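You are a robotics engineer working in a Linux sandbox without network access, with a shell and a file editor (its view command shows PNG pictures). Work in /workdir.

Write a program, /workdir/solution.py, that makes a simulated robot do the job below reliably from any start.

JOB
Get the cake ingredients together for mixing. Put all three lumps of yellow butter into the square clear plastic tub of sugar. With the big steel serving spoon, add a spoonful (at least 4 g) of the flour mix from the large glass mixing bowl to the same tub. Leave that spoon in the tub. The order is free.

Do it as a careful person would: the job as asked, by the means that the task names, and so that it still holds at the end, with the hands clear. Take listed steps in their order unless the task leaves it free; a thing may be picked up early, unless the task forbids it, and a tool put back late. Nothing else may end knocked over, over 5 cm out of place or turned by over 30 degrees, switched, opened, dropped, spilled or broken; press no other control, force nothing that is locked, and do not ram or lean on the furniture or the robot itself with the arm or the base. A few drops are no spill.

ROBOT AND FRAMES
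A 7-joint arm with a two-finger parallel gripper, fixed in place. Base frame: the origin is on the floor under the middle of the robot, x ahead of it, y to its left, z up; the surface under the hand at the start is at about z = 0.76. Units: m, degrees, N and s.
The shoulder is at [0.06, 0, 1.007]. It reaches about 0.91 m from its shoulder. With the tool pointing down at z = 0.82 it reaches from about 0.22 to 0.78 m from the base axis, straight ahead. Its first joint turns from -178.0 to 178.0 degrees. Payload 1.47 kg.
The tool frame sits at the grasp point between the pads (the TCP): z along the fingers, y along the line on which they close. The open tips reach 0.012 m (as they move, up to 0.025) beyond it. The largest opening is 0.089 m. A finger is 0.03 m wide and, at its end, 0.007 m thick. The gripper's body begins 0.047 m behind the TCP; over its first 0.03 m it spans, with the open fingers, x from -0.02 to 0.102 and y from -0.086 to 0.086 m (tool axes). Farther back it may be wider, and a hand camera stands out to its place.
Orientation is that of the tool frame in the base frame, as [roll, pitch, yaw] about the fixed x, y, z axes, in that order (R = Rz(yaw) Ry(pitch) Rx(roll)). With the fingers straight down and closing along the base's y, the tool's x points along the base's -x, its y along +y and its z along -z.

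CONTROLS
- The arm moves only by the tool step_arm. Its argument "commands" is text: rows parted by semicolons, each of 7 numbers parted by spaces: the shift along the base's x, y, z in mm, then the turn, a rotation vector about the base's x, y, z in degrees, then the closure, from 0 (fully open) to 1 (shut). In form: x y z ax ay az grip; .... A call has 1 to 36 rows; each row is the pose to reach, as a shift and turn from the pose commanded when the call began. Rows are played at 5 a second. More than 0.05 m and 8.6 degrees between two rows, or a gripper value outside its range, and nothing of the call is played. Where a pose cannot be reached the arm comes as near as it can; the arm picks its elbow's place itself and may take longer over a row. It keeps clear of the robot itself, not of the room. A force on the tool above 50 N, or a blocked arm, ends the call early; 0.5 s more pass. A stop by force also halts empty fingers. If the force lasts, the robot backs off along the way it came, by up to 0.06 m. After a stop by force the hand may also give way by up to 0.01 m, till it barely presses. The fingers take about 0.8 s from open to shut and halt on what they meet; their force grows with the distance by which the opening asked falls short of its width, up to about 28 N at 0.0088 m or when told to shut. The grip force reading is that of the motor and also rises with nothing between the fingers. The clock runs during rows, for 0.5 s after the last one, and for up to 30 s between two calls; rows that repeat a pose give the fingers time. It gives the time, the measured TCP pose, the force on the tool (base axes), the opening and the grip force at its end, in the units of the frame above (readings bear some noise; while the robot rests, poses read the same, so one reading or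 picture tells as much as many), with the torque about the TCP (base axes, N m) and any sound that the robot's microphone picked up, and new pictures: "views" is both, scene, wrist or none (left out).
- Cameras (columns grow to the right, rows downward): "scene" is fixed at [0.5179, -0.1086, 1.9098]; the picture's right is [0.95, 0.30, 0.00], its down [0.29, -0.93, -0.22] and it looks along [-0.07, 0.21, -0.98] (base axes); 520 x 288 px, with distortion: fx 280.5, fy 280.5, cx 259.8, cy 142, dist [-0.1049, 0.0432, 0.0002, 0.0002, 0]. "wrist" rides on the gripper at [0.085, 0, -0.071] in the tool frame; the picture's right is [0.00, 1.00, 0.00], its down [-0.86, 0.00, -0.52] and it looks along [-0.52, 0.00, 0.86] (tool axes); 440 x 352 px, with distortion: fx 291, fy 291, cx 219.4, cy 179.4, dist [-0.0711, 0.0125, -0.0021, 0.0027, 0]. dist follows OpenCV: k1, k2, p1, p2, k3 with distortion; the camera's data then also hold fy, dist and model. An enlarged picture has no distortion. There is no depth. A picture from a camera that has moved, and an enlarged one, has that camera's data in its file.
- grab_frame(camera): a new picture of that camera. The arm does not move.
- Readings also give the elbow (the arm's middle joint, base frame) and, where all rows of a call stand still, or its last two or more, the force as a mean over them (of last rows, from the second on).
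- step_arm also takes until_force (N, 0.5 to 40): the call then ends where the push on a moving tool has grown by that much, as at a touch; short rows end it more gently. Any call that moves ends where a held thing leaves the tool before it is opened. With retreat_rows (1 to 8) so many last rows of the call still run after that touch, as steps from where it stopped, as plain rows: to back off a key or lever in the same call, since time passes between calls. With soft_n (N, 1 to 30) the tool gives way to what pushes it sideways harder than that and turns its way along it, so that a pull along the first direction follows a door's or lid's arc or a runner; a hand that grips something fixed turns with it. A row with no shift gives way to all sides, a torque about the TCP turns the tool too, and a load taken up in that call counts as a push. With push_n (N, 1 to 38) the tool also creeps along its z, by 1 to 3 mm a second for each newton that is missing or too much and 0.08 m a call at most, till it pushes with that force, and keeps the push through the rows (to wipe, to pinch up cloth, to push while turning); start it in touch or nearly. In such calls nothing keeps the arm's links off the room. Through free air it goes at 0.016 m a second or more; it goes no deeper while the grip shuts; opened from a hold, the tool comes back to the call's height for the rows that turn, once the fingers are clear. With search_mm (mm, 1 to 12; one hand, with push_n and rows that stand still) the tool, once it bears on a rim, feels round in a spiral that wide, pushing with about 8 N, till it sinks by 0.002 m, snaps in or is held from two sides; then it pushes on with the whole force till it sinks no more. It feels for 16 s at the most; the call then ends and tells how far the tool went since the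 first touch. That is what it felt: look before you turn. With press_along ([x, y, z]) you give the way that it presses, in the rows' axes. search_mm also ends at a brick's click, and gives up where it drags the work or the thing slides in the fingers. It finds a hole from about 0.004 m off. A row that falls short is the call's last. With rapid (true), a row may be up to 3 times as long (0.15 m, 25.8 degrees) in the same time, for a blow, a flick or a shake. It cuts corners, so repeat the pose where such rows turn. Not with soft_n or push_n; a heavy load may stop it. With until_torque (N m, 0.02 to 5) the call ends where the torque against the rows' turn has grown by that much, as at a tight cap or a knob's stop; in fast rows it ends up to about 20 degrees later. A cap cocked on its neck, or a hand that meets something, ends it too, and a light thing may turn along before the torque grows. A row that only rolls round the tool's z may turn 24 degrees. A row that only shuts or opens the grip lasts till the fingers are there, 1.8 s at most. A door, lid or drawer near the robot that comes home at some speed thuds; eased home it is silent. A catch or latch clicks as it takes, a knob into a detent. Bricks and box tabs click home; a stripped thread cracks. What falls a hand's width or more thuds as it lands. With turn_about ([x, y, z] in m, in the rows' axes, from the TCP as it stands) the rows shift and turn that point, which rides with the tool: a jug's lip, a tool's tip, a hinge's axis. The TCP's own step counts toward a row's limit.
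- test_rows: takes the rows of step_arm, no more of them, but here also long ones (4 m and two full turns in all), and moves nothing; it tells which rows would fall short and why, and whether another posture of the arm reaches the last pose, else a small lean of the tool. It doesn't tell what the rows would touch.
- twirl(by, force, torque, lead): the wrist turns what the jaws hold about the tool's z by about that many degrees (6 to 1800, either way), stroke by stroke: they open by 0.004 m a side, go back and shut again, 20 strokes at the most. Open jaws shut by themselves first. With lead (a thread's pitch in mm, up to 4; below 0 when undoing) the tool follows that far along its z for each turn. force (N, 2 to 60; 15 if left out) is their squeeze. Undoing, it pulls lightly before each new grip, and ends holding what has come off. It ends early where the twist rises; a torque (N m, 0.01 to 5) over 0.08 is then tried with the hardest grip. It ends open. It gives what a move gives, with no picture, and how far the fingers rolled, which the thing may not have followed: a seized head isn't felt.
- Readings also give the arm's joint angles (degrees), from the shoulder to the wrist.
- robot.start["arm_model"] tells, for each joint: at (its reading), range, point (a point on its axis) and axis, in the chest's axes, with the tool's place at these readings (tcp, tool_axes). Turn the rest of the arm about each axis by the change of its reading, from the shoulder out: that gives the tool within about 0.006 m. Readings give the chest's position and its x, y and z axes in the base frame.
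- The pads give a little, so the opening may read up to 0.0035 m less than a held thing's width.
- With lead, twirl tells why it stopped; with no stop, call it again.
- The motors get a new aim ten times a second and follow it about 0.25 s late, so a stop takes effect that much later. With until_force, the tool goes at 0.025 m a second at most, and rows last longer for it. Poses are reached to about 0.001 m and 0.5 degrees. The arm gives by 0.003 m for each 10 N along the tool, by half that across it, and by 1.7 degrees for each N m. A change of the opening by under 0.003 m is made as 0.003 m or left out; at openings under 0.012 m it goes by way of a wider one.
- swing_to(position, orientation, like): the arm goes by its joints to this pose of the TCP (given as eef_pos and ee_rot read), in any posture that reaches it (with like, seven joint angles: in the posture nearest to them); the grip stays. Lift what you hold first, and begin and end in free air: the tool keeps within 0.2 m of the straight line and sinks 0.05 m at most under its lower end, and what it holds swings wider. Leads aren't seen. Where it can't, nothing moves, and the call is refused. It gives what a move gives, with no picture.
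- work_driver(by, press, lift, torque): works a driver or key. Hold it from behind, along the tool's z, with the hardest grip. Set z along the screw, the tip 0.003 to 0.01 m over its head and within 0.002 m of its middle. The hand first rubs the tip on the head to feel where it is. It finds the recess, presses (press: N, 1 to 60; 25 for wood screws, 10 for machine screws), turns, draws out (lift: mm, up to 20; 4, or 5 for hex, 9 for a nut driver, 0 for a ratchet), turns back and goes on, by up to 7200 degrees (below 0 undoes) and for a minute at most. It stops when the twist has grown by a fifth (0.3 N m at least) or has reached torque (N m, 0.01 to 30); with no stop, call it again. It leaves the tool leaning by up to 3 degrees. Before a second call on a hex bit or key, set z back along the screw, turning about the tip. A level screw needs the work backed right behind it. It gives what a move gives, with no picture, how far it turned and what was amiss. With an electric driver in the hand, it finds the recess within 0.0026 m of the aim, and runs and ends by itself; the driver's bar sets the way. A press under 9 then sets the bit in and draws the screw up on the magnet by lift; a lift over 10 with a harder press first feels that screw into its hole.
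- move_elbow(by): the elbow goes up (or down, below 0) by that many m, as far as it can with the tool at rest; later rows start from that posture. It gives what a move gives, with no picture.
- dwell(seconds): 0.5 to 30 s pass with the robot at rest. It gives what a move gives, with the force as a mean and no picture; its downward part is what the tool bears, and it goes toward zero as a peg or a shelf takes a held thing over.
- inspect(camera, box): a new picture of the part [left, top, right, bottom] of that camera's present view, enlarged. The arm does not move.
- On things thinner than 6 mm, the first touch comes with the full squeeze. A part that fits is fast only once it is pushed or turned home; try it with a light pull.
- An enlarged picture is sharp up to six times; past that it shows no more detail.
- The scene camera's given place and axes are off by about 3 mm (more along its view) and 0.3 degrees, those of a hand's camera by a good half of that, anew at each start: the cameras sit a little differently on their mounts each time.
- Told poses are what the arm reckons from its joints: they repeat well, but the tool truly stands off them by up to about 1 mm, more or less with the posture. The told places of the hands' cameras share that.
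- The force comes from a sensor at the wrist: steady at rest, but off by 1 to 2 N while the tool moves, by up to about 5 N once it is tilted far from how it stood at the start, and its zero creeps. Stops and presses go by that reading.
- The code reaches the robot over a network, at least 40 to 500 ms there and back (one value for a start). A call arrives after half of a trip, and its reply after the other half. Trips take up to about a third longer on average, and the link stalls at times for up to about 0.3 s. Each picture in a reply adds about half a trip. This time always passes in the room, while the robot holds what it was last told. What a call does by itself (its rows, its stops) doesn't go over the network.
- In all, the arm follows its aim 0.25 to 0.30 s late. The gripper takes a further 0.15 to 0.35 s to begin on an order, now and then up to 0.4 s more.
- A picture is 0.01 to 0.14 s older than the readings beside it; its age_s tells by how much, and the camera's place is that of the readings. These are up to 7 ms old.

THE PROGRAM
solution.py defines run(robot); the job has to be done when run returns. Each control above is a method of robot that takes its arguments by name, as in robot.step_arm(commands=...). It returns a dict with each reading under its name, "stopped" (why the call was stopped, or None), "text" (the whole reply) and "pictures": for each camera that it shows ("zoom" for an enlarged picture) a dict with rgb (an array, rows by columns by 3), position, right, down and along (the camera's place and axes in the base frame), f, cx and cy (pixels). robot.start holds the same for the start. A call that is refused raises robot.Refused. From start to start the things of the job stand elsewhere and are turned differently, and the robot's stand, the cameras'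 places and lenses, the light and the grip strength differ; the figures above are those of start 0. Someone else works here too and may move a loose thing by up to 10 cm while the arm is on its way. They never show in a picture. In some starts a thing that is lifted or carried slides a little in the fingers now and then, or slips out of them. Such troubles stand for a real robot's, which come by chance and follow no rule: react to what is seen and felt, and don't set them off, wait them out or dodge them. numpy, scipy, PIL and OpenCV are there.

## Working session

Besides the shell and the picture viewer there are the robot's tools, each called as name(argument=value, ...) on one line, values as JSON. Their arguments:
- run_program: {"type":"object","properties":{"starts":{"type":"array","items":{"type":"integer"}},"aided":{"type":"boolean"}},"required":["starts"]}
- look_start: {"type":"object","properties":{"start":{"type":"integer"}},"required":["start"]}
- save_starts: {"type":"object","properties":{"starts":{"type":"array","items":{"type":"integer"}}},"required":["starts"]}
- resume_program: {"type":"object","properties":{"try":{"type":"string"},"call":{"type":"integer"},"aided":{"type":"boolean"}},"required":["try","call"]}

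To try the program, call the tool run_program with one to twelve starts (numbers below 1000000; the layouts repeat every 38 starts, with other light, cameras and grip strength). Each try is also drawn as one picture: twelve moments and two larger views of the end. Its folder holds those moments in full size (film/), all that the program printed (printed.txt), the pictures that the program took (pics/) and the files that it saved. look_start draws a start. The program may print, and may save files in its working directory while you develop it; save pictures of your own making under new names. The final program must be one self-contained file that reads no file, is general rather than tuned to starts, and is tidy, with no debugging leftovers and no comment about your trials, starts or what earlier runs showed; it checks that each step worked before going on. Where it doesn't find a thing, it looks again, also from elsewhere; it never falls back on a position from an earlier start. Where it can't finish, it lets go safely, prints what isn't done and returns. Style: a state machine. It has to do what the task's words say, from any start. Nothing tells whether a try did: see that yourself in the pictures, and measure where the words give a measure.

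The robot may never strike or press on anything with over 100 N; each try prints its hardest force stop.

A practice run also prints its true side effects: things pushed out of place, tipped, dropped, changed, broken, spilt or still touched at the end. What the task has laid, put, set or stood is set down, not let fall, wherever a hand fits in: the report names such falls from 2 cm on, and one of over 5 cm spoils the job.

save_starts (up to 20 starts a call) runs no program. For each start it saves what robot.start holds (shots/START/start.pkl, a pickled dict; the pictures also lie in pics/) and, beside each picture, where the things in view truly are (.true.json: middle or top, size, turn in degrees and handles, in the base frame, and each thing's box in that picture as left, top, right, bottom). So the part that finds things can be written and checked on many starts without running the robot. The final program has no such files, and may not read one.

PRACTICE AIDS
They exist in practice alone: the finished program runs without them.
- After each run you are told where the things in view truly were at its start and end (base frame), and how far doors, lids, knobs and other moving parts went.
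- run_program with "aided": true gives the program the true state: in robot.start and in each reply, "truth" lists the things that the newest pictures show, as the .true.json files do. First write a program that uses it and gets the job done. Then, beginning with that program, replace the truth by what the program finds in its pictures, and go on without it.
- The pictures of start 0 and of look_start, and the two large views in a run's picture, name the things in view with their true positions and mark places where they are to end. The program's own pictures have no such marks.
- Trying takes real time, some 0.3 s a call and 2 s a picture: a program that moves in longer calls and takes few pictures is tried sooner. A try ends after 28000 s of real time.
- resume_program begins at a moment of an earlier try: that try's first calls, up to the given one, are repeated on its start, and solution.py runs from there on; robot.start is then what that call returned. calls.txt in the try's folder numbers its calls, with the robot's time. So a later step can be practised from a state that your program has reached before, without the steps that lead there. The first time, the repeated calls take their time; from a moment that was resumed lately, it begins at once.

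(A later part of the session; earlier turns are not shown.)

```bash
cd /workdir; ls; ls runs | tail -20; wc -l src/*.py; cat src/a_base.py src/b_arm.py
```

```text
__pycache__
build.sh
dev.py
devsrc
exp1.py
exp2.py
exp3.py
exp4.py
exp5.py
exp6.py
lib.py
log.txt
montage.py
pics
runs
shots
solution.py
src
start0
tmp
009_start75
010_start40
010_start42
010_start44
010_start49
010_start61
010_start64
010_start70
010_start72
011_start0
012_start1
012_start10
012_start2
012_start3
012_start4
012_start5
012_start6
012_start7
012_start8
012_start9
  260 src/a_base.py
  197 src/b_arm.py
  122 src/c_view.py
  213 src/d_find.py
  152 src/e_plan.py
  229 src/f_job.py
 1173 total
"""Put three lumps of butter, a spoonful of flour and the serving spoon into the tub of sugar.

The job is a state machine (class Job). Lengths are in m and angles in degrees, in the base frame.
"""

import itertools
from collections import Counter
from dataclasses import dataclass, replace

import cv2
import numpy as np
from scipy import ndimage
from scipy.optimize import least_squares, minimize
from scipy.spatial.transform import Rotation

TABLE = 0.76
UP = np.array([0.0, 0.0, 1.0])
TRAVEL = TABLE + 0.23  # height of the TCP at which a held lump clears the tub and the spoon
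REACH = 0.98  # nothing farther from the base axis can be picked up
LUMPS = 3

TUB_RIM = TABLE + 0.142
SUGAR = TABLE + 0.02
BOWL_RIM = TABLE + 0.106
BOWL_RADIUS = 0.107
FLOUR = TABLE + 0.05
FLOUR_RADIUS = 0.084

OPENING = 0.0888
JAW_ROOM = 0.024  # how much wider than a lump the jaws stand as they go round it
RELEASE_ROOM = 0.011  # how much they open to let go of it
SPOON_GAP = 0.03  # their opening round the spoon's handle
LEVEL = 6.0  # tilt at which the spoon carries flour
SAG = 4.0  # by about so much the spoon turns in the fingers as it is drawn out of the flour
CAMERA_ON_TOOL = np.array([0.085, 0.0, -0.071])
CAMERA_PITCH = 31.0  # the wrist camera looks this far back from the tool's z


class Trouble(Exception):
    """A step did not work; the job looks again and goes on from what it sees."""


class Dropped(Trouble):
    """The held thing has left the fingers."""


# ---------------------------------------------------------------- geometry


def wrap(angle, period=360.0):
    return (angle + period / 2) % period - period / 2


def toward(heading, rise=0.0):
    """Unit vector(s) with this heading and this angle above the horizontal."""
    heading, rise = np.broadcast_arrays(np.radians(heading), np.radians(rise))
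    return np.stack([np.cos(rise) * np.cos(heading), np.cos(rise) * np.sin(heading), np.sin(rise)], -1)


def bearing(vector):
    return float(np.degrees(np.arctan2(vector[1], vector[0])))


def level_gap(a, b):
    return float(np.hypot(a[0] - b[0], a[1] - b[1]))


def at_height(point, z):
    return np.array([point[0], point[1], z])


def normalised(vectors):
    return vectors / np.linalg.norm(vectors, axis=-1, keepdims=True)


def grid(*axes):
    return np.array(list(itertools.product(*axes)), float)


@dataclass
class Pose:
    """A tool pose with level jaws: the camera is on the heading's side, and the fingers lean that way."""

    p: np.ndarray
    heading: float
    lean: float = 0.0

    @property
    def axes(self):
        x, z = toward(self.heading, self.lean), toward(self.heading, self.lean - 90)
        return np.column_stack([x, np.cross(z, x), z])

    def to_base(self, points):
        return self.p + points @ self.axes.T

    def to_tool(self, points):
        return (points - self.p) @ self.axes

    def shifted(self, shift):
        return replace(self, p=self.p + shift)

    def backed(self, distance):
        return self.shifted(-distance * self.axes[:, 2])

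    @classmethod
    def holding(cls, on_tool, place, heading, lean):
        """The pose that brings a point which rides on the tool to this place."""
        return cls(place - cls(np.zeros(3), heading, lean).to_base(on_tool), heading, lean)

    @classmethod
    def viewing(cls, target, distance, heading, lean):
        """The pose from which the wrist camera has the target in the middle of its picture."""
        camera = target - distance * toward(heading, lean - CAMERA_PITCH - 90)
        return cls.holding(CAMERA_ON_TOOL, camera, heading, lean)


def finger_reach(gap):
    """How far the fingertips stand out beyond the TCP."""
    return 0.026 - 0.0135 * (gap / OPENING) ** 3


def finger_points(gap):
    """Points on the fingers and their linkage, in tool axes."""
    half, tip = gap / 2, finger_reach(gap)
    knuckle = np.array([0.055 + 0.35 * gap, -0.037 - 3.4 * gap**2])
    link = np.vstack([np.linspace([half + 0.016, tip - 0.04], knuckle, 8), np.linspace(knuckle, [0.052, -0.08], 4)])
    side = np.vstack([
        grid((-0.016, 0, 0.016), [half + 0.007], tip - np.linspace(0, 0.037, 5)),
        grid((-0.009, 0.009), [half + 0.013], tip - np.linspace(0.008, 0.04, 4)),
        [(x, y, z) for x in (-0.007, 0.007) for y, z in link],
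    ])
    return np.vstack([side, side * [1, -1, 1]])


def hand_points(gap):
    """Points on the whole hand: fingers, body, connector box and camera."""
    return np.vstack([
        finger_points(gap),
        grid((-0.021, 0.021), np.linspace(-0.052, 0.052, 11), [-0.045]),
        grid((-0.027, 0.027), np.linspace(-0.052, 0.052, 5), [-0.075]),
        grid((-0.038, 0.038), (-0.045, 0, 0.045), (-0.12, -0.16)),
        grid((-0.057, -0.035), (-0.022, 0, 0.022), (-0.078, -0.118)),
        grid([0.074], (-0.015, 0, 0.015), [-0.074]),
        grid([0.1], (-0.015, 0, 0.015), [-0.06]),
        grid([0.114], (-0.015, 0, 0.015), [-0.085]),
    ])


# ---------------------------------------------------------------- the things


@dataclass
class Lump:
    """A lump of butter as a rounded block (a superellipsoid) that stands on the table."""

    centre: np.ndarray
    yaw: float = 0.0
    half: tuple = (0.021, 0.021, 0.024)

    POWER = 2.8

    @property
    def axes(self):
        return np.column_stack([toward(self.yaw), toward(self.yaw + 90), UP])

    def extent(self, directions):
        """How far it reaches from its centre along each direction."""
        dual = self.POWER / (self.POWER - 1)
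        return (np.abs(directions @ self.axes * self.half) ** dual).sum(-1) ** (1 / dual)

    def surface(self):
        rays = toward(*grid(range(0, 360, 30), range(-90, 91, 30)).T)
        rays /= ((np.abs(rays) ** self.POWER).sum(-1) ** (1 / self.POWER))[:, None]
        return self.centre + (rays * self.half) @ self.axes.T


@dataclass
class Tub:
    """The tapered tub with rounded corners; its centre is given at the height of the rim."""

    centre: np.ndarray
    yaw: float
    score: float = 0.0

    @staticmethod
    def outline(yaw, half):
        """Points round a square with the rim's rounded corners, from its middle."""
        angles = np.radians(np.arange(2.5, 360, 5))
        power = 4.75
        radii = half / (np.abs(np.cos(angles)) ** power + np.abs(np.sin(angles)) ** power) ** (1 / power)
        return radii[:, None] * toward(yaw + np.degrees(angles))

    def outside_wall(self, points):
        """Level distance from the inner face of the wall, below zero within the tub."""
        local = np.abs((points - self.centre) @ np.column_stack([toward(self.yaw), toward(self.yaw + 90)]))
        half = np.interp(points[..., 2], (SUGAR, TUB_RIM), (0.047, 0.055))
        corner = np.interp(points[..., 2], (SUGAR, TUB_RIM), (0.018, 0.024))
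        beyond = local - (half - corner)[..., None]
        return np.linalg.norm(np.maximum(beyond, 0), axis=-1) + np.minimum(beyond.max(-1), 0) - corner

    def clearance(self, points):
        level = np.abs(self.outside_wall(points) - 0.0045) - 0.0045
        above = points[..., 2] - TUB_RIM
        return np.where(above > 0, np.hypot(np.maximum(level, 0), above), np.maximum(level, above))

    def corners(self):
        return [wrap(self.yaw + 45 + 90 * k) for k in range(4)]

    def corner_near(self, heading):
        return heading + wrap(self.yaw + 45 - heading, 90)

    def spot(self, heading, distance, z):
        return at_height(self.centre + distance * toward(heading), z)


@dataclass
class Spoon:
    """The serving spoon; heading and tilt are those of the way from its head to the end of its handle."""

    centre: np.ndarray
    heading: float
    tilt: float

    TIP, HEAD, NECK, END = -0.1225, -0.087, -0.045, 0.1215
    STATIONS = (-0.1225, -0.087, -0.045, -0.02, 0.0, 0.02, 0.04, 0.06, 0.08, 0.1, 0.113, 0.1215)
    HALF_WIDTH = (0.006, 0.02, 0.0028, 0.0028, 0.0033, 0.004, 0.005, 0.0062, 0.0075, 0.0082, 0.0078, 0.003)
    ARCH = (0.001, -0.001, 0.003, 0.0058, 0.0065, 0.0058, 0.0035, 0.0005, -0.0022, -0.004, -0.0042, -0.0042)

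    @property
    def axes(self):
        along, up = toward(self.heading, self.tilt), toward(self.heading, self.tilt + 90)
        return np.column_stack([along, np.cross(up, along), up])

    @classmethod
    def resting(cls, bowl, heading, offset, station):
        """With its tip on the bowl's floor and this station on the rim, so far to the left of the bowl's middle."""
        rim = at_height(bowl, BOWL_RIM + 0.003) + offset * toward(heading + 90)
        rim += np.sqrt(BOWL_RADIUS**2 - offset**2) * toward(heading)
        length, _, arch = cls.local(station) - cls.local(cls.TIP)
        tilt = np.degrees(np.arcsin((BOWL_RIM - TABLE - 0.003) / length) - np.arctan2(arch, length))
        return cls(rim - cls(np.zeros(3), heading, tilt).point(station), heading, tilt)

    @classmethod
    def half_width(cls, station):
        return np.interp(station, cls.STATIONS, cls.HALF_WIDTH)

    @classmethod
    def local(cls, station, across=0.0):
        station, across = np.broadcast_arrays(station, across)
        return np.stack([station, across, np.interp(station, cls.STATIONS, cls.ARCH)], -1)

    def point(self, station, across=0.0):
        return self.centre + self.local(station, across) @ self.axes.T


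def bowl_clearance(bowl, points):
    level = np.linalg.norm((points - bowl)[..., :2], axis=-1) - BOWL_RADIUS
    return np.hypot(np.maximum(level, 0), np.maximum(points[..., 2] - BOWL_RIM, 0))


# ---------------------------------------------------------------- the arm


class Kinematics:
    """The arm's model, used to tell which poses are in comfortable reach."""

    STRETCHED = 37.0  # least angle of the elbow that leaves some reach in hand

    def __init__(self, start):
        model, chest = start["arm_model"], np.array(start["chest axes"])
        self.points = np.array(start["chest position"]) + np.array(model["point"]) @ chest
        self.axes = normalised(np.array(model["axis"]) @ chest)
        self.at = np.array(model["at"])
        self.tcp = np.array(start["eef_pos"])
        self.tool = Rotation.from_euler("xyz", start["ee_rot"], degrees=True).as_matrix()
        self.low, self.high = (np.array(model["range"]) + [12, -12]).T
        self.low[3] = self.STRETCHED
        self.shoulder = self.points[0]

    def azimuth(self, point):
        return bearing(point - self.shoulder)

    def forward(self, angles):
        """The TCP, the tool's axes, and the point and the axis of each joint."""
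        turn, shift, points, axes = np.eye(3), np.zeros(3), [], []
        steps = Rotation.from_rotvec(self.axes * np.radians(angles - self.at)[:, None]).as_matrix()
        for point, axis, step in zip(self.points, self.axes, steps):
            points.append(turn @ point + shift)
            axes.append(turn @ axis)
            shift, turn = shift + turn @ (point - step @ point), turn @ step
        return turn @ self.tcp + shift, turn @ self.tool, np.array(points), np.array(axes)

    def solve(self, pose):
        """Joint angles for the pose with the elbow up, or None."""
        azimuth, goal = self.azimuth(pose.p), pose.axes
        angles = np.clip([azimuth, 25, 0, 90, 0, 60, wrap(azimuth - pose.heading)], self.low, self.high)
        for _ in range(40):
            tcp, tool, points, axes = self.forward(angles)
            error = np.r_[pose.p - tcp, 0.2 * Rotation.from_matrix(goal @ tool.T).as_rotvec()]
            if np.linalg.norm(error) < 0.001:
                return angles
            jacobian = np.hstack([np.cross(axes, tcp - points), 0.2 * axes]).T
            free = np.array([1, 1, 0.1, 1, 1, 1, 1.0])
            step = free * (jacobian.T @ np.linalg.solve(jacobian * free @ jacobian.T + 2e-4 * np.eye(6), error))
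            step = np.degrees(step)
            angles = np.clip(angles + step * min(1.0, 25 / np.abs(step).max()), self.low, self.high)
        return None

    def reaches(self, *poses):
        return all(self.solve(pose) is not None for pose in poses)

    def raised(self, pose, z):
        """The pose at this height or above, drawn in toward the shoulder as far as the reach demands."""
        high = replace(pose, p=at_height(pose.p, max(z, pose.p[2])))
        for inward in np.arange(0, 0.2, 0.015):
            drawn = high.shifted(-inward * toward(self.azimuth(pose.p)))
            if self.reaches(drawn):
                return drawn
        return high

    def hidden(self, angles, eye, targets):
        """Which of the targets the arm hides from an eye."""
        tcp, tool, points, _ = self.forward(angles)
        chain = [points[0] - 0.27 * UP, points[0], points[2], points[3], points[5], points[6], tcp - 0.06 * tool[:, 2]]
        radii = (0.075, 0.09, 0.075, 0.085, 0.06, 0.052)
        balls = np.vstack([np.linspace(a, b, 10) for a, b in zip(chain, chain[1:])]) - eye
        rays = normalised(targets - eye)
        off_ray = (balls**2).sum(-1) - (rays @ balls.T) ** 2
        return (off_ray < np.repeat(radii, 10) ** 2).any(-1)


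class Arm:
    """Moves the tool along smooth paths and keeps the newest readings."""

    ROW_TIME = 0.2
    MOST_ROWS = 36

    def __init__(self, robot):
        self.robot = robot
        self.model = Kinematics(robot.start)
        self.closure = 0.0
        self.reading = robot.start
        self.aim = self.measured()

    def measured(self):
        turn = Rotation.from_euler("xyz", self.reading["ee_rot"], degrees=True)
        return np.array(self.reading["eef_pos"], float), turn.as_matrix()

    @property
    def pose(self):
        position, axes = self.aim
        heading = wrap(bearing(axes[:, 1]) + 90)
        return Pose(position, heading, float(np.degrees(np.arctan2(axes[:, 2] @ toward(heading), -axes[2, 2]))))

    @property
    def angles(self):
        return np.array(self.reading["joint angles"])

    @property
    def gap(self):
        return self.reading["finger_gap"]

    @property
    def squeeze(self):
        return self.reading["grasp_force"]

    def look(self, camera):
        return View(self.robot.grab_frame(camera=camera)["pictures"][camera])

    def enlarge(self, camera, view, target, radius):
        """An enlarged picture of what lies within the radius of the target, or None if it is out of view."""
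        half = radius * view.f / np.linalg.norm(target - view.eye)
        middle = view.project(target)
        if not view.contains(middle):
            return None
        box = np.clip([middle - half, middle + half], 0, view.size).round().astype(int).ravel().tolist()
        return View(self.robot.inspect(camera=camera, box=box)["pictures"]["zoom"])

    def play(self, rows, **options):
        """Run rows of (position, axes); returns whether the last one was reached."""
        position, axes = self.aim
        text = "; ".join(
            " ".join(f"{value:.3f}" for value in (
                *(1000 * (p - position)), *Rotation.from_matrix(r @ axes.T).as_rotvec(degrees=True), self.closure))
            for p, r in rows)
        self.reading = self.robot.step_arm(commands=text, **options)
        position, axes = self.measured()
        miss = np.linalg.norm(position - rows[-1][0])
        twist = np.degrees(Rotation.from_matrix(axes @ rows[-1][1].T).magnitude())
        arrived = not self.reading["stopped"] and miss < 0.004 and twist < 2
        self.aim = rows[-1] if arrived else (position, axes)
        if "left the tool" in (self.reading["stopped"] or ""):
            raise Dropped("the held thing slipped out of the fingers")
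        return arrived

    def rows_along(self, poses, speed, turn_rate):
        """Rows that follow straight legs between the poses, starting and ending gently."""
        knots = np.array([[*pose.p, pose.heading, pose.lean] for pose in [self.pose, *poses]])
        knots[:, 3] = np.unwrap(knots[:, 3], period=360)
        legs = np.diff(knots, axis=0)
        spans = np.maximum(np.linalg.norm(legs[:, :3], axis=1) / speed, np.hypot(legs[:, 3], legs[:, 4]) / turn_rate)
        clock = np.r_[0, np.cumsum(spans + 1e-6)]
        count = int(np.ceil(clock[-1] / self.ROW_TIME)) + 2
        pace = np.minimum(np.minimum(np.arange(1, count + 1), np.arange(count, 0, -1)), 3)
        times = clock[-1] * np.cumsum(pace) / pace.sum()
        values = np.column_stack([np.interp(times, clock, column) for column in knots.T])
        return [(row[:3], Pose(row[:3], *row[3:]).axes) for row in values]

    def move(self, *poses, speed=0.2, turn_rate=38.0):
        rows = self.rows_along(poses, speed, turn_rate)
        rows.append(rows[-1])
        for first in range(0, len(rows), self.MOST_ROWS):
            if not self.play(rows[first:first + self.MOST_ROWS]):
                raise Trouble(f"the arm did not reach its pose ({self.reading['stopped'] or 'it fell short'})")

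    def feel(self, pose, force):
        """Move slowly to the pose; returns False if a touch ended the move first."""
        return self.play(self.rows_along([pose], 0.04, 20.0)[:self.MOST_ROWS], until_force=force)

    def travel(self, pose, height=TRAVEL, **pace):
        """Go up, round the shoulder to above the pose, and down to it; the wrist turns the way that it has room."""
        polar = []
        for end, turned in ((self.pose, -self.angles[6]), (pose, 0.0)):
            end = self.model.raised(end, height)
            azimuth = self.model.azimuth(end.p)
            polar.append([azimuth, level_gap(end.p, self.model.shoulder), end.p[2],
                          turned + wrap(end.heading - azimuth - turned), end.lean])
        arc = [Pose(at_height(self.model.shoulder + radius * toward(azimuth), z), azimuth + turn, lean)
               for azimuth, radius, z, turn, lean in np.linspace(*polar, 9)]
        self.move(*arc, pose, **pace)

    def raise_elbow(self):
        if abs(self.angles[2]) > 12:
            self.reading = self.robot.move_elbow(by=0.2)

    def set_gap(self, gap, now=True):
        """Ask for an opening of the jaws, at once or along with the next move."""
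        self.closure = float(np.clip(1 - gap / OPENING, 0, 1))
        if now:
            self.play([self.aim])

    def close_gently(self, width, squeeze):
        """Close on a soft thing of about this width until the jaws hold it with about this force."""
        stiffness, least_step = 1700.0, 0.0032
        gap = width + least_step
        while self.squeeze < 1.0:
            gap -= least_step
            if gap < 0.02:
                raise Trouble("the fingers closed on nothing")
            self.set_gap(gap)
        for _ in range(2):
            if abs(self.squeeze - squeeze) > 1.0:
                gap -= (squeeze - self.squeeze) / stiffness
                self.set_gap(gap + 2 * least_step)
                self.set_gap(gap)
```

```bash
cd /workdir; cat src/f_job.py; cat devsrc/shim.py; cat build.sh
```

```text
# ---------------------------------------------------------------- the job


class Job:
    """The state machine. Each state is a method that does one step, checks it and returns the next state."""

    MOST_TROUBLES = 12
    GENTLE = 4.8  # squeeze that holds butter without denting it

    def __init__(self, robot):
        self.robot = robot
        self.arm = Arm(robot)
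        self.model = self.arm.model
        self.scene = View(robot.start["pictures"]["scene"])
        self.work = self.model.azimuth(self.scene.at_level(self.scene.size / 2, TABLE))
        self.troubles = 0
        self.searches = 0
        self.tub = self.bowl = self.spoon = self.lump = self.target = self.grip = self.held = self.hold = None
        self.butter = np.zeros((0, 3))
        self.false_lumps = []
        self.lumps_in = 0
        self.flour_in = self.spoon_in = False

    def run(self):
        state = self.survey
        while state:
            try:
                state = self.step(state)
            except (Trouble, self.robot.Refused) as trouble:
                print(f"{state.__name__}: {trouble}")
                self.troubles += 1
                state = self.recover if self.troubles < self.MOST_TROUBLES else None

    def step(self, state):
        return state()

    # -------- looking round

    def park(self):
        side = (-80, 80, -110, 110)[self.searches % 4] * (1 if self.work > -30 else -1)
        azimuth = float(np.clip(self.work + side, -130, 110))
        self.arm.set_gap(OPENING, now=False)
        self.arm.travel(Pose(at_height(self.model.shoulder + 0.42 * toward(azimuth), TABLE + 0.34), azimuth, 10), TRAVEL + 0.04)
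        self.arm.raise_elbow()

    def enlarged(self, places, radius):
        """Pairs of a place and an enlarged scene picture of it, each taken only when it is asked for."""
        for place in places:
            view = self.arm.enlarge("scene", self.scene, place, radius)
            if view is not None:
                yield place, view

    def survey(self):
        """With the arm aside, find the tub, the bowl and the next lump in the scene picture."""
        self.park()
        self.scene = self.arm.look("scene")
        lumps, tubs, bowls = likely_places(self.scene, lambda place: self.model.hidden(self.arm.angles, self.scene.eye, place))
        known = [self.tub.centre] if self.tub else []
        for place, view in self.enlarged(known + tubs[:5], 0.15):
            if tub := find_tub(view, place, 0.11):
                self.tub, self.butter = tub, butter_in(view, tub)
                break
        else:
            return self.search
        if self.bowl is None:
            fits = (find_bowl(view, place, 0.06) for place, view in self.enlarged(bowls[:4], 0.18))
            self.bowl = next((bowl for bowl in fits if bowl is not None), None)
            if self.bowl is None:
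                return self.search
        lumps = [place for place in lumps if self.tub.outside_wall(place) > 0.015
                 and all(level_gap(place, other) > 0.03 for other in self.false_lumps)]
        for place, view in self.enlarged(lumps[:5] if self.lumps_in < LUMPS else [], 0.07):
            if any(level_gap(one.centre, place) < 0.03 for one in find_lumps(view)):
                self.target = place
                return self.size_up_lump
        return self.search if self.lumps_in < LUMPS else self.size_up_spoon

    def search(self):
        self.searches += 1
        if self.searches > 2:
            return None
        return self.survey

    # -------- the butter

    def lump_near(self, view, place, radius):
        near = [one for one in find_lumps(view)
                if level_gap(one.centre, place) < radius and self.tub.outside_wall(one.centre) > 0.01]
        return min(near, key=lambda one: level_gap(one.centre, place), default=None)

    def size_up_lump(self):
        """Look at the lump from above and choose the grip."""
        self.arm.travel(plan_overlook(self.model, self.target, 0.32))
        view = self.arm.look("wrist")
        sighting = self.lump_near(view, self.target, 0.13)
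        if sighting is None:
            self.false_lumps.append(self.target)
            raise Trouble("no lump lies where the scene picture showed one")
        self.lump = sighting.lump()
        self.tub = find_tub(view, self.tub.centre, 0.02) or self.tub
        self.grip = plan_lump_grip(self.model, self.lump, [self.scene, view], self.tub, self.bowl)
        return self.grip_lump

    def grip_lump(self):
        """Lower the open jaws round the lump, see that it is between them, and close them gently."""
        pose, width = self.grip
        self.arm.set_gap(width + JAW_ROOM, now=False)
        self.arm.travel(pose.shifted(0.055 * UP))
        arrived = self.arm.feel(pose, 3.0)
        sighting = self.lump_near(self.arm.look("wrist"), self.lump.centre, 0.13)
        if not arrived or sighting is None or level_gap(sighting.centre, self.lump.centre) > 0.011:
            self.target = sighting.centre if sighting else self.target
            self.troubles += 1
            print("grip_lump: the lump is not between the fingers; looking again")
            return self.size_up_lump
        self.arm.close_gently(width, self.GENTLE)
        self.held = pose.to_tool(self.lump.surface())
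        return self.carry_lump

    def check_lump_held(self):
        if self.arm.squeeze < 0.15 * self.GENTLE:
            raise Dropped("the lump is no longer squeezed")

    def carry_lump(self):
        """Bring the lump over the tub and find the tub from close by."""
        self.arm.move(self.arm.pose.shifted(0.015 * UP), speed=0.05)
        self.check_lump_held()
        release = plan_release(self.model, self.tub, self.held, self.arm.gap, self.butter)
        self.arm.travel(replace(release, p=at_height(release.p, TRAVEL)))
        self.check_lump_held()
        tub = find_tub(self.arm.look("wrist"), self.tub.centre, 0.12)
        if tub is None:
            raise Trouble("the tub is not under the hand")
        self.tub = tub
        return self.release_lump

    def release_lump(self):
        """Lower the lump into the tub as far as the hand fits, and let go."""
        release = plan_release(self.model, self.tub, self.held, self.arm.gap, self.butter)
        self.arm.travel(replace(release, p=at_height(release.p, TUB_RIM + 0.05)), TUB_RIM + 0.06)
        self.arm.feel(release, 2.5)
        self.arm.look("wrist")
        self.check_lump_held()
        self.arm.set_gap(self.arm.gap + RELEASE_ROOM)
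        self.held = None
        self.arm.move(replace(release, p=at_height(self.arm.pose.p, TRAVEL)), speed=0.08)
        self.lumps_in += 1
        return self.survey

    # -------- the flour and the spoon

    def size_up_spoon(self):
        """Look down on the bowl and find the spoon in it."""
        self.arm.travel(plan_overlook(self.model, self.bowl + 0.02 * toward(self.model.azimuth(self.bowl)), 0.3))
        view = self.arm.look("wrist")
        bowl = find_bowl(view, self.bowl, 0.12)
        self.spoon = None if bowl is None else find_spoon(view, bowl)
        if self.spoon is None:
            self.bowl = None
            raise Trouble("the spoon is not in the bowl")
        self.bowl = bowl
        return self.grip_spoon

    def grip_spoon(self):
        hold = plan_spoon_grip(self.model, self.spoon, self.tub, self.butter)
        pose = hold.pose(hold.station, self.spoon.point(hold.station), self.spoon.heading, self.spoon.tilt)
        self.arm.set_gap(SPOON_GAP, now=False)
        self.arm.travel(pose.backed(0.05))
        arrived = self.arm.feel(pose, 3.0)
        view = self.arm.look("wrist")
        if not arrived:
            raise Trouble("the handle is not between the fingers")
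        self.arm.set_gap(0.0)
        if not 0.004 < self.arm.gap < 0.014:
            raise Trouble("the fingers did not close on the handle")
        self.hold = hold
        self.arm.look("wrist")
        return self.scoop

    def scoop(self):
        self.arm.move(*plan_dig(self.arm.pose, self.spoon.tilt), speed=0.025, turn_rate=12)
        self.hold.pitch += SAG
        self.arm.look("wrist")
        return self.carry_spoon

    def carry_spoon(self):
        heading = pouring_ways(self.model, self.tub, self.hold, self.butter)[0]
        over = pouring_poses(self.tub, self.hold, heading)[0]
        self.arm.travel(over, over.p[2] + 0.01, speed=0.08, turn_rate=20)
        view = self.arm.look("wrist")
        self.arm.enlarge("scene", self.scene, self.hold.spoon(over).point(Spoon.HEAD), 0.1)
        return self.pour

    def pour(self):
        poses = pouring_poses(self.tub, self.hold, self.arm.pose.heading)
        self.arm.move(*poses[1:], speed=0.04, turn_rate=18)
        self.arm.look("wrist")
        self.arm.enlarge("scene", self.scene, self.tub.centre, 0.1)
        self.flour_in = True
        return self.leave_spoon

    def leave_spoon(self):
        rest = plan_spoon_rest(self.model, self.tub, self.hold, self.arm.pose.heading)
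        self.arm.move(rest.shifted(0.055 * UP), speed=0.04, turn_rate=18)
        self.arm.feel(rest, 1.5)
        self.arm.feel(plan_spoon_lean(self.tub, self.hold, self.arm.pose), 1.5)
        self.arm.set_gap(SPOON_GAP)
        self.hold = None
        self.arm.move(self.arm.pose.backed(0.03).shifted(0.03 * UP), self.arm.pose.backed(0.06).shifted(0.1 * UP), speed=0.06)
        self.spoon_in = True
        return self.check

    def check(self):
        self.arm.set_gap(OPENING, now=False)
        self.arm.travel(plan_overlook(self.model, self.tub.centre, 0.3), TRAVEL + 0.08)
        view = self.arm.look("wrist")
        self.arm.enlarge("wrist", view, self.tub.spot(0, 0, SUGAR + 0.04), 0.08)
        return None

    def recover(self):
        if self.hold is not None:
            return None
        self.held = None
        self.arm.move(self.arm.pose.shifted(0.05 * UP), speed=0.08)
        return self.survey


def run(robot):
    Job(robot).run()


# ---- practice shim
import builtins, traceback, time as _time
_log=open('log.txt','w')
def log(*a): builtins.print(*a,file=_log,flush=True)
def print(*a): log('!!',*a); builtins.print(*a)
np.set_printoptions(precision=3,suppress=True,linewidth=200)
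class Spy:
    def __init__(s,robot): s.r=robot; s.n=0; s.start=robot.start; s.Refused=robot.Refused; s.truth=robot.start.get('truth')
    def __getattr__(s,name):
        def call(**kw):
            s.n+=1; r=getattr(s.r,name)(**kw)
            if 'eef_pos' in r and name!='grab_frame':
                log(f"  {s.n} {name} t{r['time']} p{r['eef_pos']} rot{r['ee_rot']} F{r['ft_force']} gap {r['finger_gap']} sq {r['grasp_force']} q{np.round(r['joint angles']).astype(int).tolist()}",(r['stopped'] or ''))
            else: log(f"  {s.n} {name} {kw.get('camera','')}")
            for line in r['text'].split('\n'):
                if any(w in line for w in ('sound','short','thud','heard')): log('     >>',line)
            if r.get('truth') and r.get('pictures'):
                s.truth=r['truth']
                log('     T',' | '.join(f"{t['name'].split()[-1]} {t['centre']} y{t.get('yaw')} t{t.get('tilt')}" for t in r['truth'] if any(w in t['name'] for w in ('butter piece','plastic tub','serving spoon'))))
            return r
        return call
class DevJob(Job):
    def step(self,state):
        log('STATE',state.__name__,'cpu %.1f'%_time.process_time())
        nxt=state()
        log('   ->',{'survey':lambda:(self.tub,self.bowl,self.target,len(self.butter)),'size_up_lump':lambda:(self.lump,self.grip),'carry_lump':lambda:self.tub,'size_up_spoon':lambda:(self.bowl,self.spoon),'grip_spoon':lambda:self.hold}.get(state.__name__,lambda:'')())
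        return nxt
def run(robot):
    try: DevJob(Spy(robot)).run()
    except Exception: traceback.print_exc(file=_log); _log.flush(); builtins.print('CRASH')
#!/bin/bash
# build.sh [dev files...]: core pieces, then any dev pieces
cd /workdir
cat src/*.py "$@" | python3 -c "import sys; print(sys.stdin.read().rstrip())" > solution.py
python3 -m py_compile solution.py && wc -l solution.py
```

```bash
cd /workdir; cat src/c_view.py src/d_find.py
```

```text
# ---------------------------------------------------------------- seeing


class View:
    """A picture together with its camera."""

    def __init__(self, picture):
        self.rgb = picture["rgb"].astype(np.float32) / 255
        self.size = np.array(self.rgb.shape[1::-1])
        self.eye = np.array(picture["position"], float)
        self.axes = np.column_stack([picture["right"], picture["down"], picture["along"]])
        self.f = picture["f"]
        self.matrix = np.array([[self.f, 0, picture["cx"]], [0, picture.get("fy", self.f), picture["cy"]], [0, 0, 1]])
        self.dist = np.array(picture.get("dist", np.zeros(5)), float)

    def project(self, points):
        local = (points - self.eye) @ self.axes
        depth = np.maximum(local[..., 2], 1e-3)
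        x, y = np.clip(local[..., 0] / depth, -1.5, 1.5), np.clip(local[..., 1] / depth, -1.5, 1.5)
        k1, k2, p1, p2, k3 = self.dist
        r2 = x * x + y * y
        gain = 1 + r2 * (k1 + r2 * (k2 + r2 * k3))
        bent = np.stack([x * gain + 2 * p1 * x * y + p2 * (r2 + 2 * x * x),
                         y * gain + 2 * p2 * x * y + p1 * (r2 + 2 * y * y)], -1)
        return bent * np.diag(self.matrix)[:2] + self.matrix[:2, 2]

    def rays(self, pixels):
        flat = cv2.undistortPoints(np.reshape(pixels, (-1, 1, 2)).astype(float), self.matrix, self.dist)[:, 0]
        return normalised(np.column_stack([flat, np.ones(len(flat))]) @ self.axes.T)

    def at_level(self, pixel, z):
        ray = self.rays(pixel)[0]
        return self.eye + ray * (z - self.eye[2]) / min(ray[2], -1e-3)

    def contains(self, pixels, border=0):
        return ((pixels >= border) & (pixels <= self.size - 1 - border)).all(-1)

    def sample(self, image, points, outside=0.0):
        """Values of a one-channel image, of this picture's size, where it shows the points."""
        pixels = self.project(points)
        flat = pixels.reshape(-1, 2).T[::-1]
        return ndimage.map_coordinates(image, flat, np.float32, order=1, cval=outside).reshape(pixels.shape[:-1])

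    def smooth(self, sigma=0.8):
        return cv2.GaussianBlur(self.rgb, (0, 0), sigma)


class Plan:
    """A square, level map round a centre, on to which pictures are laid."""

    def __init__(self, centre, radius, step):
        self.step = step
        ticks = np.arange(-round(radius / step), round(radius / step) + 1) * step
        x, y = np.meshgrid(ticks, ticks)
        self.points = at_height(centre, 0) + np.stack([x, y, np.zeros_like(x)], -1)

    def lay(self, view, image, z):
        pixels = view.project(self.points + z * UP).astype(np.float32)
        return cv2.remap(image.astype(np.float32), pixels, None, cv2.INTER_LINEAR)

    def mean_over(self, image, offsets):
        """For each place, the mean of the map at these offsets from it."""
        cells = np.round(offsets[:, :2] / self.step).astype(int)
        half = np.abs(cells).max()
        kernel = np.zeros((2 * half + 1, 2 * half + 1), np.float32)
        np.add.at(kernel, (cells[:, 1] + half, cells[:, 0] + half), 1 / len(cells))
        return cv2.filter2D(image.astype(np.float32), -1, kernel, borderType=cv2.BORDER_CONSTANT)

    def peaks(self, score, spacing, least):
        """Row and column of the local maxima within reach, the highest first."""
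        top = (score == ndimage.maximum_filter(score, int(2 * spacing / self.step))) & (score > least)
        top &= np.linalg.norm(self.points, axis=-1) < REACH
        return sorted(map(tuple, np.argwhere(top)), key=lambda cell: -score[cell])


def disc(radius):
    return cv2.getStructuringElement(cv2.MORPH_ELLIPSE, (2 * int(round(radius)) + 1,) * 2)


def rings(*radii):
    return np.vstack([radius * toward(np.arange(0, 360, 6)) for radius in radii])


def ramp(values, low, high):
    return np.clip((values - low) / (high - low), 0, 1).astype(np.float32)


def climb(score, first, steps):
    """The values near the first ones that give the highest score, and that score."""
    simplex = np.vstack([np.zeros(len(first)), np.eye(len(first))])
    fit = minimize(lambda x: -score(first + x * steps), simplex[0], method="Nelder-Mead",
                   options={"initial_simplex": simplex, "xatol": 0.05, "fatol": 0.002})
    return first + fit.x * steps, -fit.fun


def hue(rgb):
    """From 0 for red to 1 for yellow; neither shade nor sheen changes it."""
    red, green, blue = np.moveaxis(rgb, -1, 0)
    return (green - blue) / np.maximum(red - blue, 0.02)


def wood_mask(rgb):
    red, blue, tone = rgb[..., 0], rgb[..., 2], hue(rgb)
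    return (red - blue > 0.13 * red + 0.02) & (tone > 0.1) & (tone < 0.62) & (red > 0.2)


def yellowness(rgb):
    """How much yellower than the wood a pixel is: about 0.12 for butter, also where it is overexposed."""
    red, green, blue = np.moveaxis(rgb, -1, 0)
    wood = wood_mask(rgb) & (red < 0.98)
    table = np.median(hue(rgb)[wood]) if wood.mean() > 0.02 else 0.36
    pale = ((red > 0.92 * green) & (red > blue)) * ramp(blue / (green + 0.01), 0.3, 0.45)
    blown = ramp(np.minimum(red, green), 0.93, 0.98) * ramp(green - blue, 0.0, 0.04)
    return np.maximum(pale * (green - blue - table * (red - blue)) / (red + 0.1), 0.13 * blown).astype(np.float32)


def greyness(rgb):
    """Near 1 for flour, sugar and steel; near 0 for wood and for dark or coloured things."""
    spread = (rgb.max(-1) - rgb.min(-1)) / (rgb.max(-1) + 0.02)
    return ramp(spread, 0.45, 0.25) * ramp(rgb.max(-1), 0.2, 0.3)


def likely_places(view, hidden):
    """Places in the scene picture that look like lumps, like the tub and like the bowl, the likeliest first."""
    plan = Plan(np.zeros(2), REACH + 0.1, 0.005)

    def ranked(score, z, spacing, least):
        places = [at_height(plan.points[cell], z) for cell in plan.peaks(score, spacing, least)]
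        return [place for place in places if not hidden(place)]

    rgb = plan.lay(view, view.rgb, TABLE + 0.026)
    yellow, around = yellowness(rgb), rings(0.04, 0.048)
    wood = wood_mask(rgb) & (yellow < 0.06)
    wood_around = plan.mean_over(wood, around)
    core = cv2.blur(cv2.erode(rgb[..., 1], disc(1)), (3, 3))
    brighter = core * wood_around / (plan.mean_over(rgb[..., 1] * wood, around) + 0.01)
    lump = cv2.GaussianBlur(yellow, (0, 0), 1.4) - np.maximum(plan.mean_over(yellow, around), 0)
    lump *= ramp(wood_around, 0.2, 0.8) * ramp(brighter, 1.0, 1.5)

    rgb = plan.lay(view, view.rgb, TABLE + 0.07)
    cool = ramp(rgb[..., 2] / (rgb[..., 0] + 0.02), 0.3, 0.9) * ramp(rgb[..., 2] / (rgb[..., 0] + 0.02), 1.4, 1.2)
    around = rings(0.1, 0.11)
    tub = plan.mean_over(cool, rings(0.015, 0.03, 0.045)) - plan.mean_over(cool, around)
    tub *= plan.mean_over(wood_mask(rgb), around) * plan.mean_over(greyness(rgb), rings(0.015, 0.03, 0.045))

    rgb = plan.lay(view, view.rgb, FLOUR)
    flour = greyness(rgb) * (rgb[..., 0] > 0.93 * rgb.max(-1))
    bowl = plan.mean_over(flour, rings(0.02, 0.04, 0.06, 0.075)) ** 2 - plan.mean_over(flour, rings(0.125, 0.14))
    return ranked(lump, TABLE + 0.024, 0.022, 0.03), ranked(tub, TUB_RIM, 0.07, 0.03), ranked(bowl, FLOUR, 0.1, 0.3)


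def find_tub(view, near, radius):
    """The tub within the radius of a place, found by the outer edge of its pale rim; None if it is not there."""
    lip, half = TUB_RIM - 0.005, 0.0642
    rgb = view.smooth()
    blue = np.log(rgb[..., 2] + 0.1)
    coolness = np.log(rgb[..., 2] + 0.1) - np.log(rgb[..., 0] + 0.1)

    def share(values, band=0.0015):
        middle = np.array([values[0], values[1], values[3]])
        on, out = (middle + Tub.outline(values[2], half + side * band) for side in (-1, 1))
        brighter = np.tanh((view.sample(blue, on, np.nan) - view.sample(blue, out, np.nan)) / 0.3)
        pale = ramp(np.abs(view.sample(coolness, on) - 0.03), 0.45, 0.25)
        return np.mean(np.nan_to_num(brighter * pale)) - ((values[3] - lip) / 0.03) ** 2

    plan = Plan(near, radius + 0.09, 0.002)
    laid, yaws = plan.lay(view, np.clip(blue, -1.2, 0) + np.clip(coolness, -0.6, 0.1), lip), np.arange(0, 90, 6)
    scores = np.array([plan.mean_over(laid, Tub.outline(yaw, half - 0.003))
                       - plan.mean_over(laid, Tub.outline(yaw, half + 0.003)) for yaw in yaws])
    within = np.linalg.norm((plan.points - near)[..., :2], axis=-1) < radius
    starts = [np.array([*plan.points[cell][:2], yaws[scores[(..., *cell)].argmax()], lip])
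              for cell in plan.peaks(scores.max(0) * within, 0.008, 0.0)[:15]]
    if not starts:
        return None
    steps = np.array([0.002, 0.002, 3, 0.003])
    rough, _ = climb(lambda values: share(values, 0.003), max(starts, key=lambda values: share(values, 0.003)), steps)
    values, score = climb(share, rough, steps / 2)
    return Tub(at_height(values, TUB_RIM), wrap(values[2], 90), score) if score > 0.42 else None


def find_lumps(view, z=TABLE + 0.024):
    """Sightings of everything with a lump's colour, size and shape whose middle is at about this height."""
    rgb = view.smooth(0.7)
    yellow, white = yellowness(rgb), (rgb[..., :2].min(-1) > 0.9) & (rgb[..., 1] > rgb[..., 2] - 0.01)
    mask = ndimage.binary_fill_holes(ndimage.binary_opening((yellow > 0.05) | white, disc(1)))
    depth = ndimage.distance_transform_edt(mask)
    labels, _ = ndimage.label(mask)
    found = []
    for label, box in enumerate(ndimage.find_objects(labels), 1):
        blob = labels[box] == label
        corner = np.array([box[1].start, box[0].start])
        place = view.at_level(corner + np.array(blob.shape[::-1]) / 2, z)
        scale = view.f / ((place - view.eye) @ view.axes[:, 2])
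        thickest = depth[box][blob].max()
        if not 0.011 < thickest / scale < 0.04:
            continue
        cores, count = ndimage.label(blob & (depth[box] > 0.7 * thickest))
        owner = cores[tuple(ndimage.distance_transform_edt(cores == 0, return_indices=True)[1])]
        for core in range(1, count + 1):
            part = np.pad(blob & (owner == core), 1).astype(np.uint8)
            part = cv2.morphologyEx(part, cv2.MORPH_OPEN, disc(0.4 * thickest))[1:-1, 1:-1] > 0
            pixels = np.argwhere(part)[:, ::-1] + corner
            if not 0.0007 < len(pixels) / scale**2 < 0.0042 or np.mean(yellow[box][part] > 0.075) < 0.3:
                continue
            outline = cv2.convexHull(pixels.astype(np.int32))[:, 0]
            if len(pixels) > 0.85 * cv2.contourArea(outline):
                found.append(Sighting(view, outline, view.at_level(pixels.mean(0), z)))
    return found


@dataclass
class Sighting:
    """A lump's outline in one picture."""

    view: View
    outline: np.ndarray
    centre: np.ndarray

    def planes(self):
        """Outward normals of planes through the camera that touch the outline."""
        rays = self.view.rays(self.outline)
        middle = normalised(rays.mean(0))
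        first = normalised(np.cross(middle, self.view.axes[:, 1]))
        sideways = toward(np.arange(0, 360, 12))[:, :2] @ np.array([first, np.cross(middle, first)])
        spread = (rays / (rays @ middle)[:, None]) @ sideways.T
        whole = self.view.contains(self.outline[spread.argmax(0)], border=2)
        return normalised(sideways - np.outer(spread.max(0) + 0.5 / self.view.f, middle))[whole]

    def lump(self):
        """The rounded block on the table that touches these planes; it is taken to be about as tall as long."""
        normals = self.planes()

        def block(values):
            height = 1.08 * max(values[3:])
            return Lump(at_height(values, TABLE + height), 1000 * values[2], (*values[3:], height))

        def misses(values):
            guess = block(values)
            gaps = normals @ (guess.centre - self.view.eye) + guess.extent(normals)
            return 1000 * np.r_[gaps, 0.2 * (values[3:] - 0.021)]

        fits = [least_squares(misses, [*self.centre[:2], yaw / 1000, 0.023, 0.019], loss="soft_l1", x_scale=0.001)
                for yaw in (0, 45, 90, 135)]
        return block(min(fits, key=lambda fit: fit.cost).x)


def find_bowl(view, near, radius):
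    """The middle of the glass bowl's rim within the radius of a place; None if it is not there."""
    rgb = view.smooth()
    blue = np.log(rgb[..., 2] + 0.1)

    def share(values, band):
        on, out = (values + rings(BOWL_RADIUS + side * band) for side in (-1, 1))
        step = view.sample(blue, on, np.nan) - view.sample(blue, out, np.nan)
        return np.mean(np.nan_to_num(np.tanh(step / 0.15))) - ((values[2] - BOWL_RIM) / 0.03) ** 2

    plan = Plan(near, radius + 0.12, 0.002)
    laid = plan.lay(view, np.clip(blue, -1.2, 0), BOWL_RIM)
    scores = plan.mean_over(laid, rings(BOWL_RADIUS - 0.003)) - plan.mean_over(laid, rings(BOWL_RADIUS + 0.003))
    within = np.linalg.norm((plan.points - near)[..., :2], axis=-1) < radius
    starts = [at_height(plan.points[cell], BOWL_RIM) for cell in plan.peaks(scores * within, 0.006, 0.0)[:15]]
    if not starts:
        return None
    rough = max(starts, key=lambda values: share(values, 0.003))
    values, score = climb(lambda values: share(values, 0.002), rough, np.full(3, 0.002))
    return at_height(values, BOWL_RIM) if score > 0.35 else None


class Handle:
    """Tells how well the spoon's handle, a pale strip that widens toward its end, fits a picture."""

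    STATIONS = np.arange(-0.03, 0.115, 0.005)

    def __init__(self, view):
        self.view = view
        self.blue = np.log(view.smooth(0.7)[..., 2] + 0.1)

    def shade(self, points):
        return self.view.sample(self.blue, points, np.nan)

    def sides(self, spoon, stations=STATIONS, shifts=np.zeros(3)):
        """How much paler it is than what lies on both sides; one value for each shift of the spoon."""
        half = spoon.half_width(stations)
        across = np.vstack([np.outer([-0.6, -0.3, 0, 0.3, 0.6], half), half + 0.0012, -half - 0.0012])
        shades = self.shade(shifts[..., None, None, :] + spoon.point(stations, across))
        steps = shades[..., :5, :].mean(-2, keepdims=True) - shades[..., 5:, :]
        return np.nan_to_num(np.tanh(steps / 0.3)).mean((-2, -1))

    def match(self, spoon):
        across = np.array([[-0.003], [0], [0.003]])
        before, beyond = (self.shade(spoon.point(spoon.END - 0.001 + side * np.arange(0.001, 0.008, 0.001), across))
                          for side in (-1, 1))
        return 0.8 * self.sides(spoon) + 0.2 * np.nan_to_num(np.tanh((before.mean() - beyond.mean()) / 0.6))


def find_spoon(view, bowl):
    """The spoon that stands in the bowl with its handle on the rim; None if there is none."""
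    handle = Handle(view)

    def resting(values):
        return Spoon.resting(bowl, *values)

    guesses = []
    for heading in range(0, 360, 3):
        offsets = np.arange(-0.03, 0.031, 0.002)
        scores = handle.sides(resting((heading, 0, 0.07)), handle.STATIONS[:-4:2], np.outer(offsets, toward(heading + 90)))
        guesses.append((scores.max(), heading, offsets[scores.argmax()]))
    starts = [np.array([heading, offset, station]) for _, heading, offset in sorted(guesses)[-4:]
              for station in np.arange(0.02, 0.105, 0.004)]
    first = max(starts, key=lambda values: handle.match(resting(values)))
    values, score = climb(lambda values: handle.match(resting(values)), first, np.array([2, 0.002, 0.003]))
    return resting(values) if score > 0.42 else None


def butter_in(view, tub):
    """Places on the tub's floor that the picture shows covered with butter, one for each 0.25 square cm."""
    places = tub.spot(0, 0, SUGAR + 0.028) + grid(*[np.arange(-0.07, 0.071, 0.005)] * 2, [0])
    places = places[tub.outside_wall(places) < 0.004]
    return places[view.sample(yellowness(view.smooth(1.5)), places) > 0.06]


def clutter(view, but_for=None):
    """Where the picture shows anything but smooth wood and the one given lump, with a margin."""
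    rgb = view.smooth()
    logs = np.log(rgb + 0.1)
    edges = np.hypot(cv2.Sobel(logs, -1, 1, 0), cv2.Sobel(logs, -1, 0, 1)).max(-1) / 8
    taken = (~wood_mask(rgb) | (edges > 0.07) | (yellowness(rgb) > 0.06)).astype(np.uint8)
    margin = 0.005 * view.f / (view.eye[2] - TABLE)
    if but_for is not None:
        outline = cv2.convexHull(view.project(but_for.surface()).astype(np.int32))
        cv2.fillConvexPoly(taken, outline, 0)
        cv2.polylines(taken, [outline], True, 0, int(2 * margin) + 4)
    return cv2.dilate(cv2.morphologyEx(taken, cv2.MORPH_CLOSE, disc(2 * margin)), disc(margin)).astype(np.float32)
```

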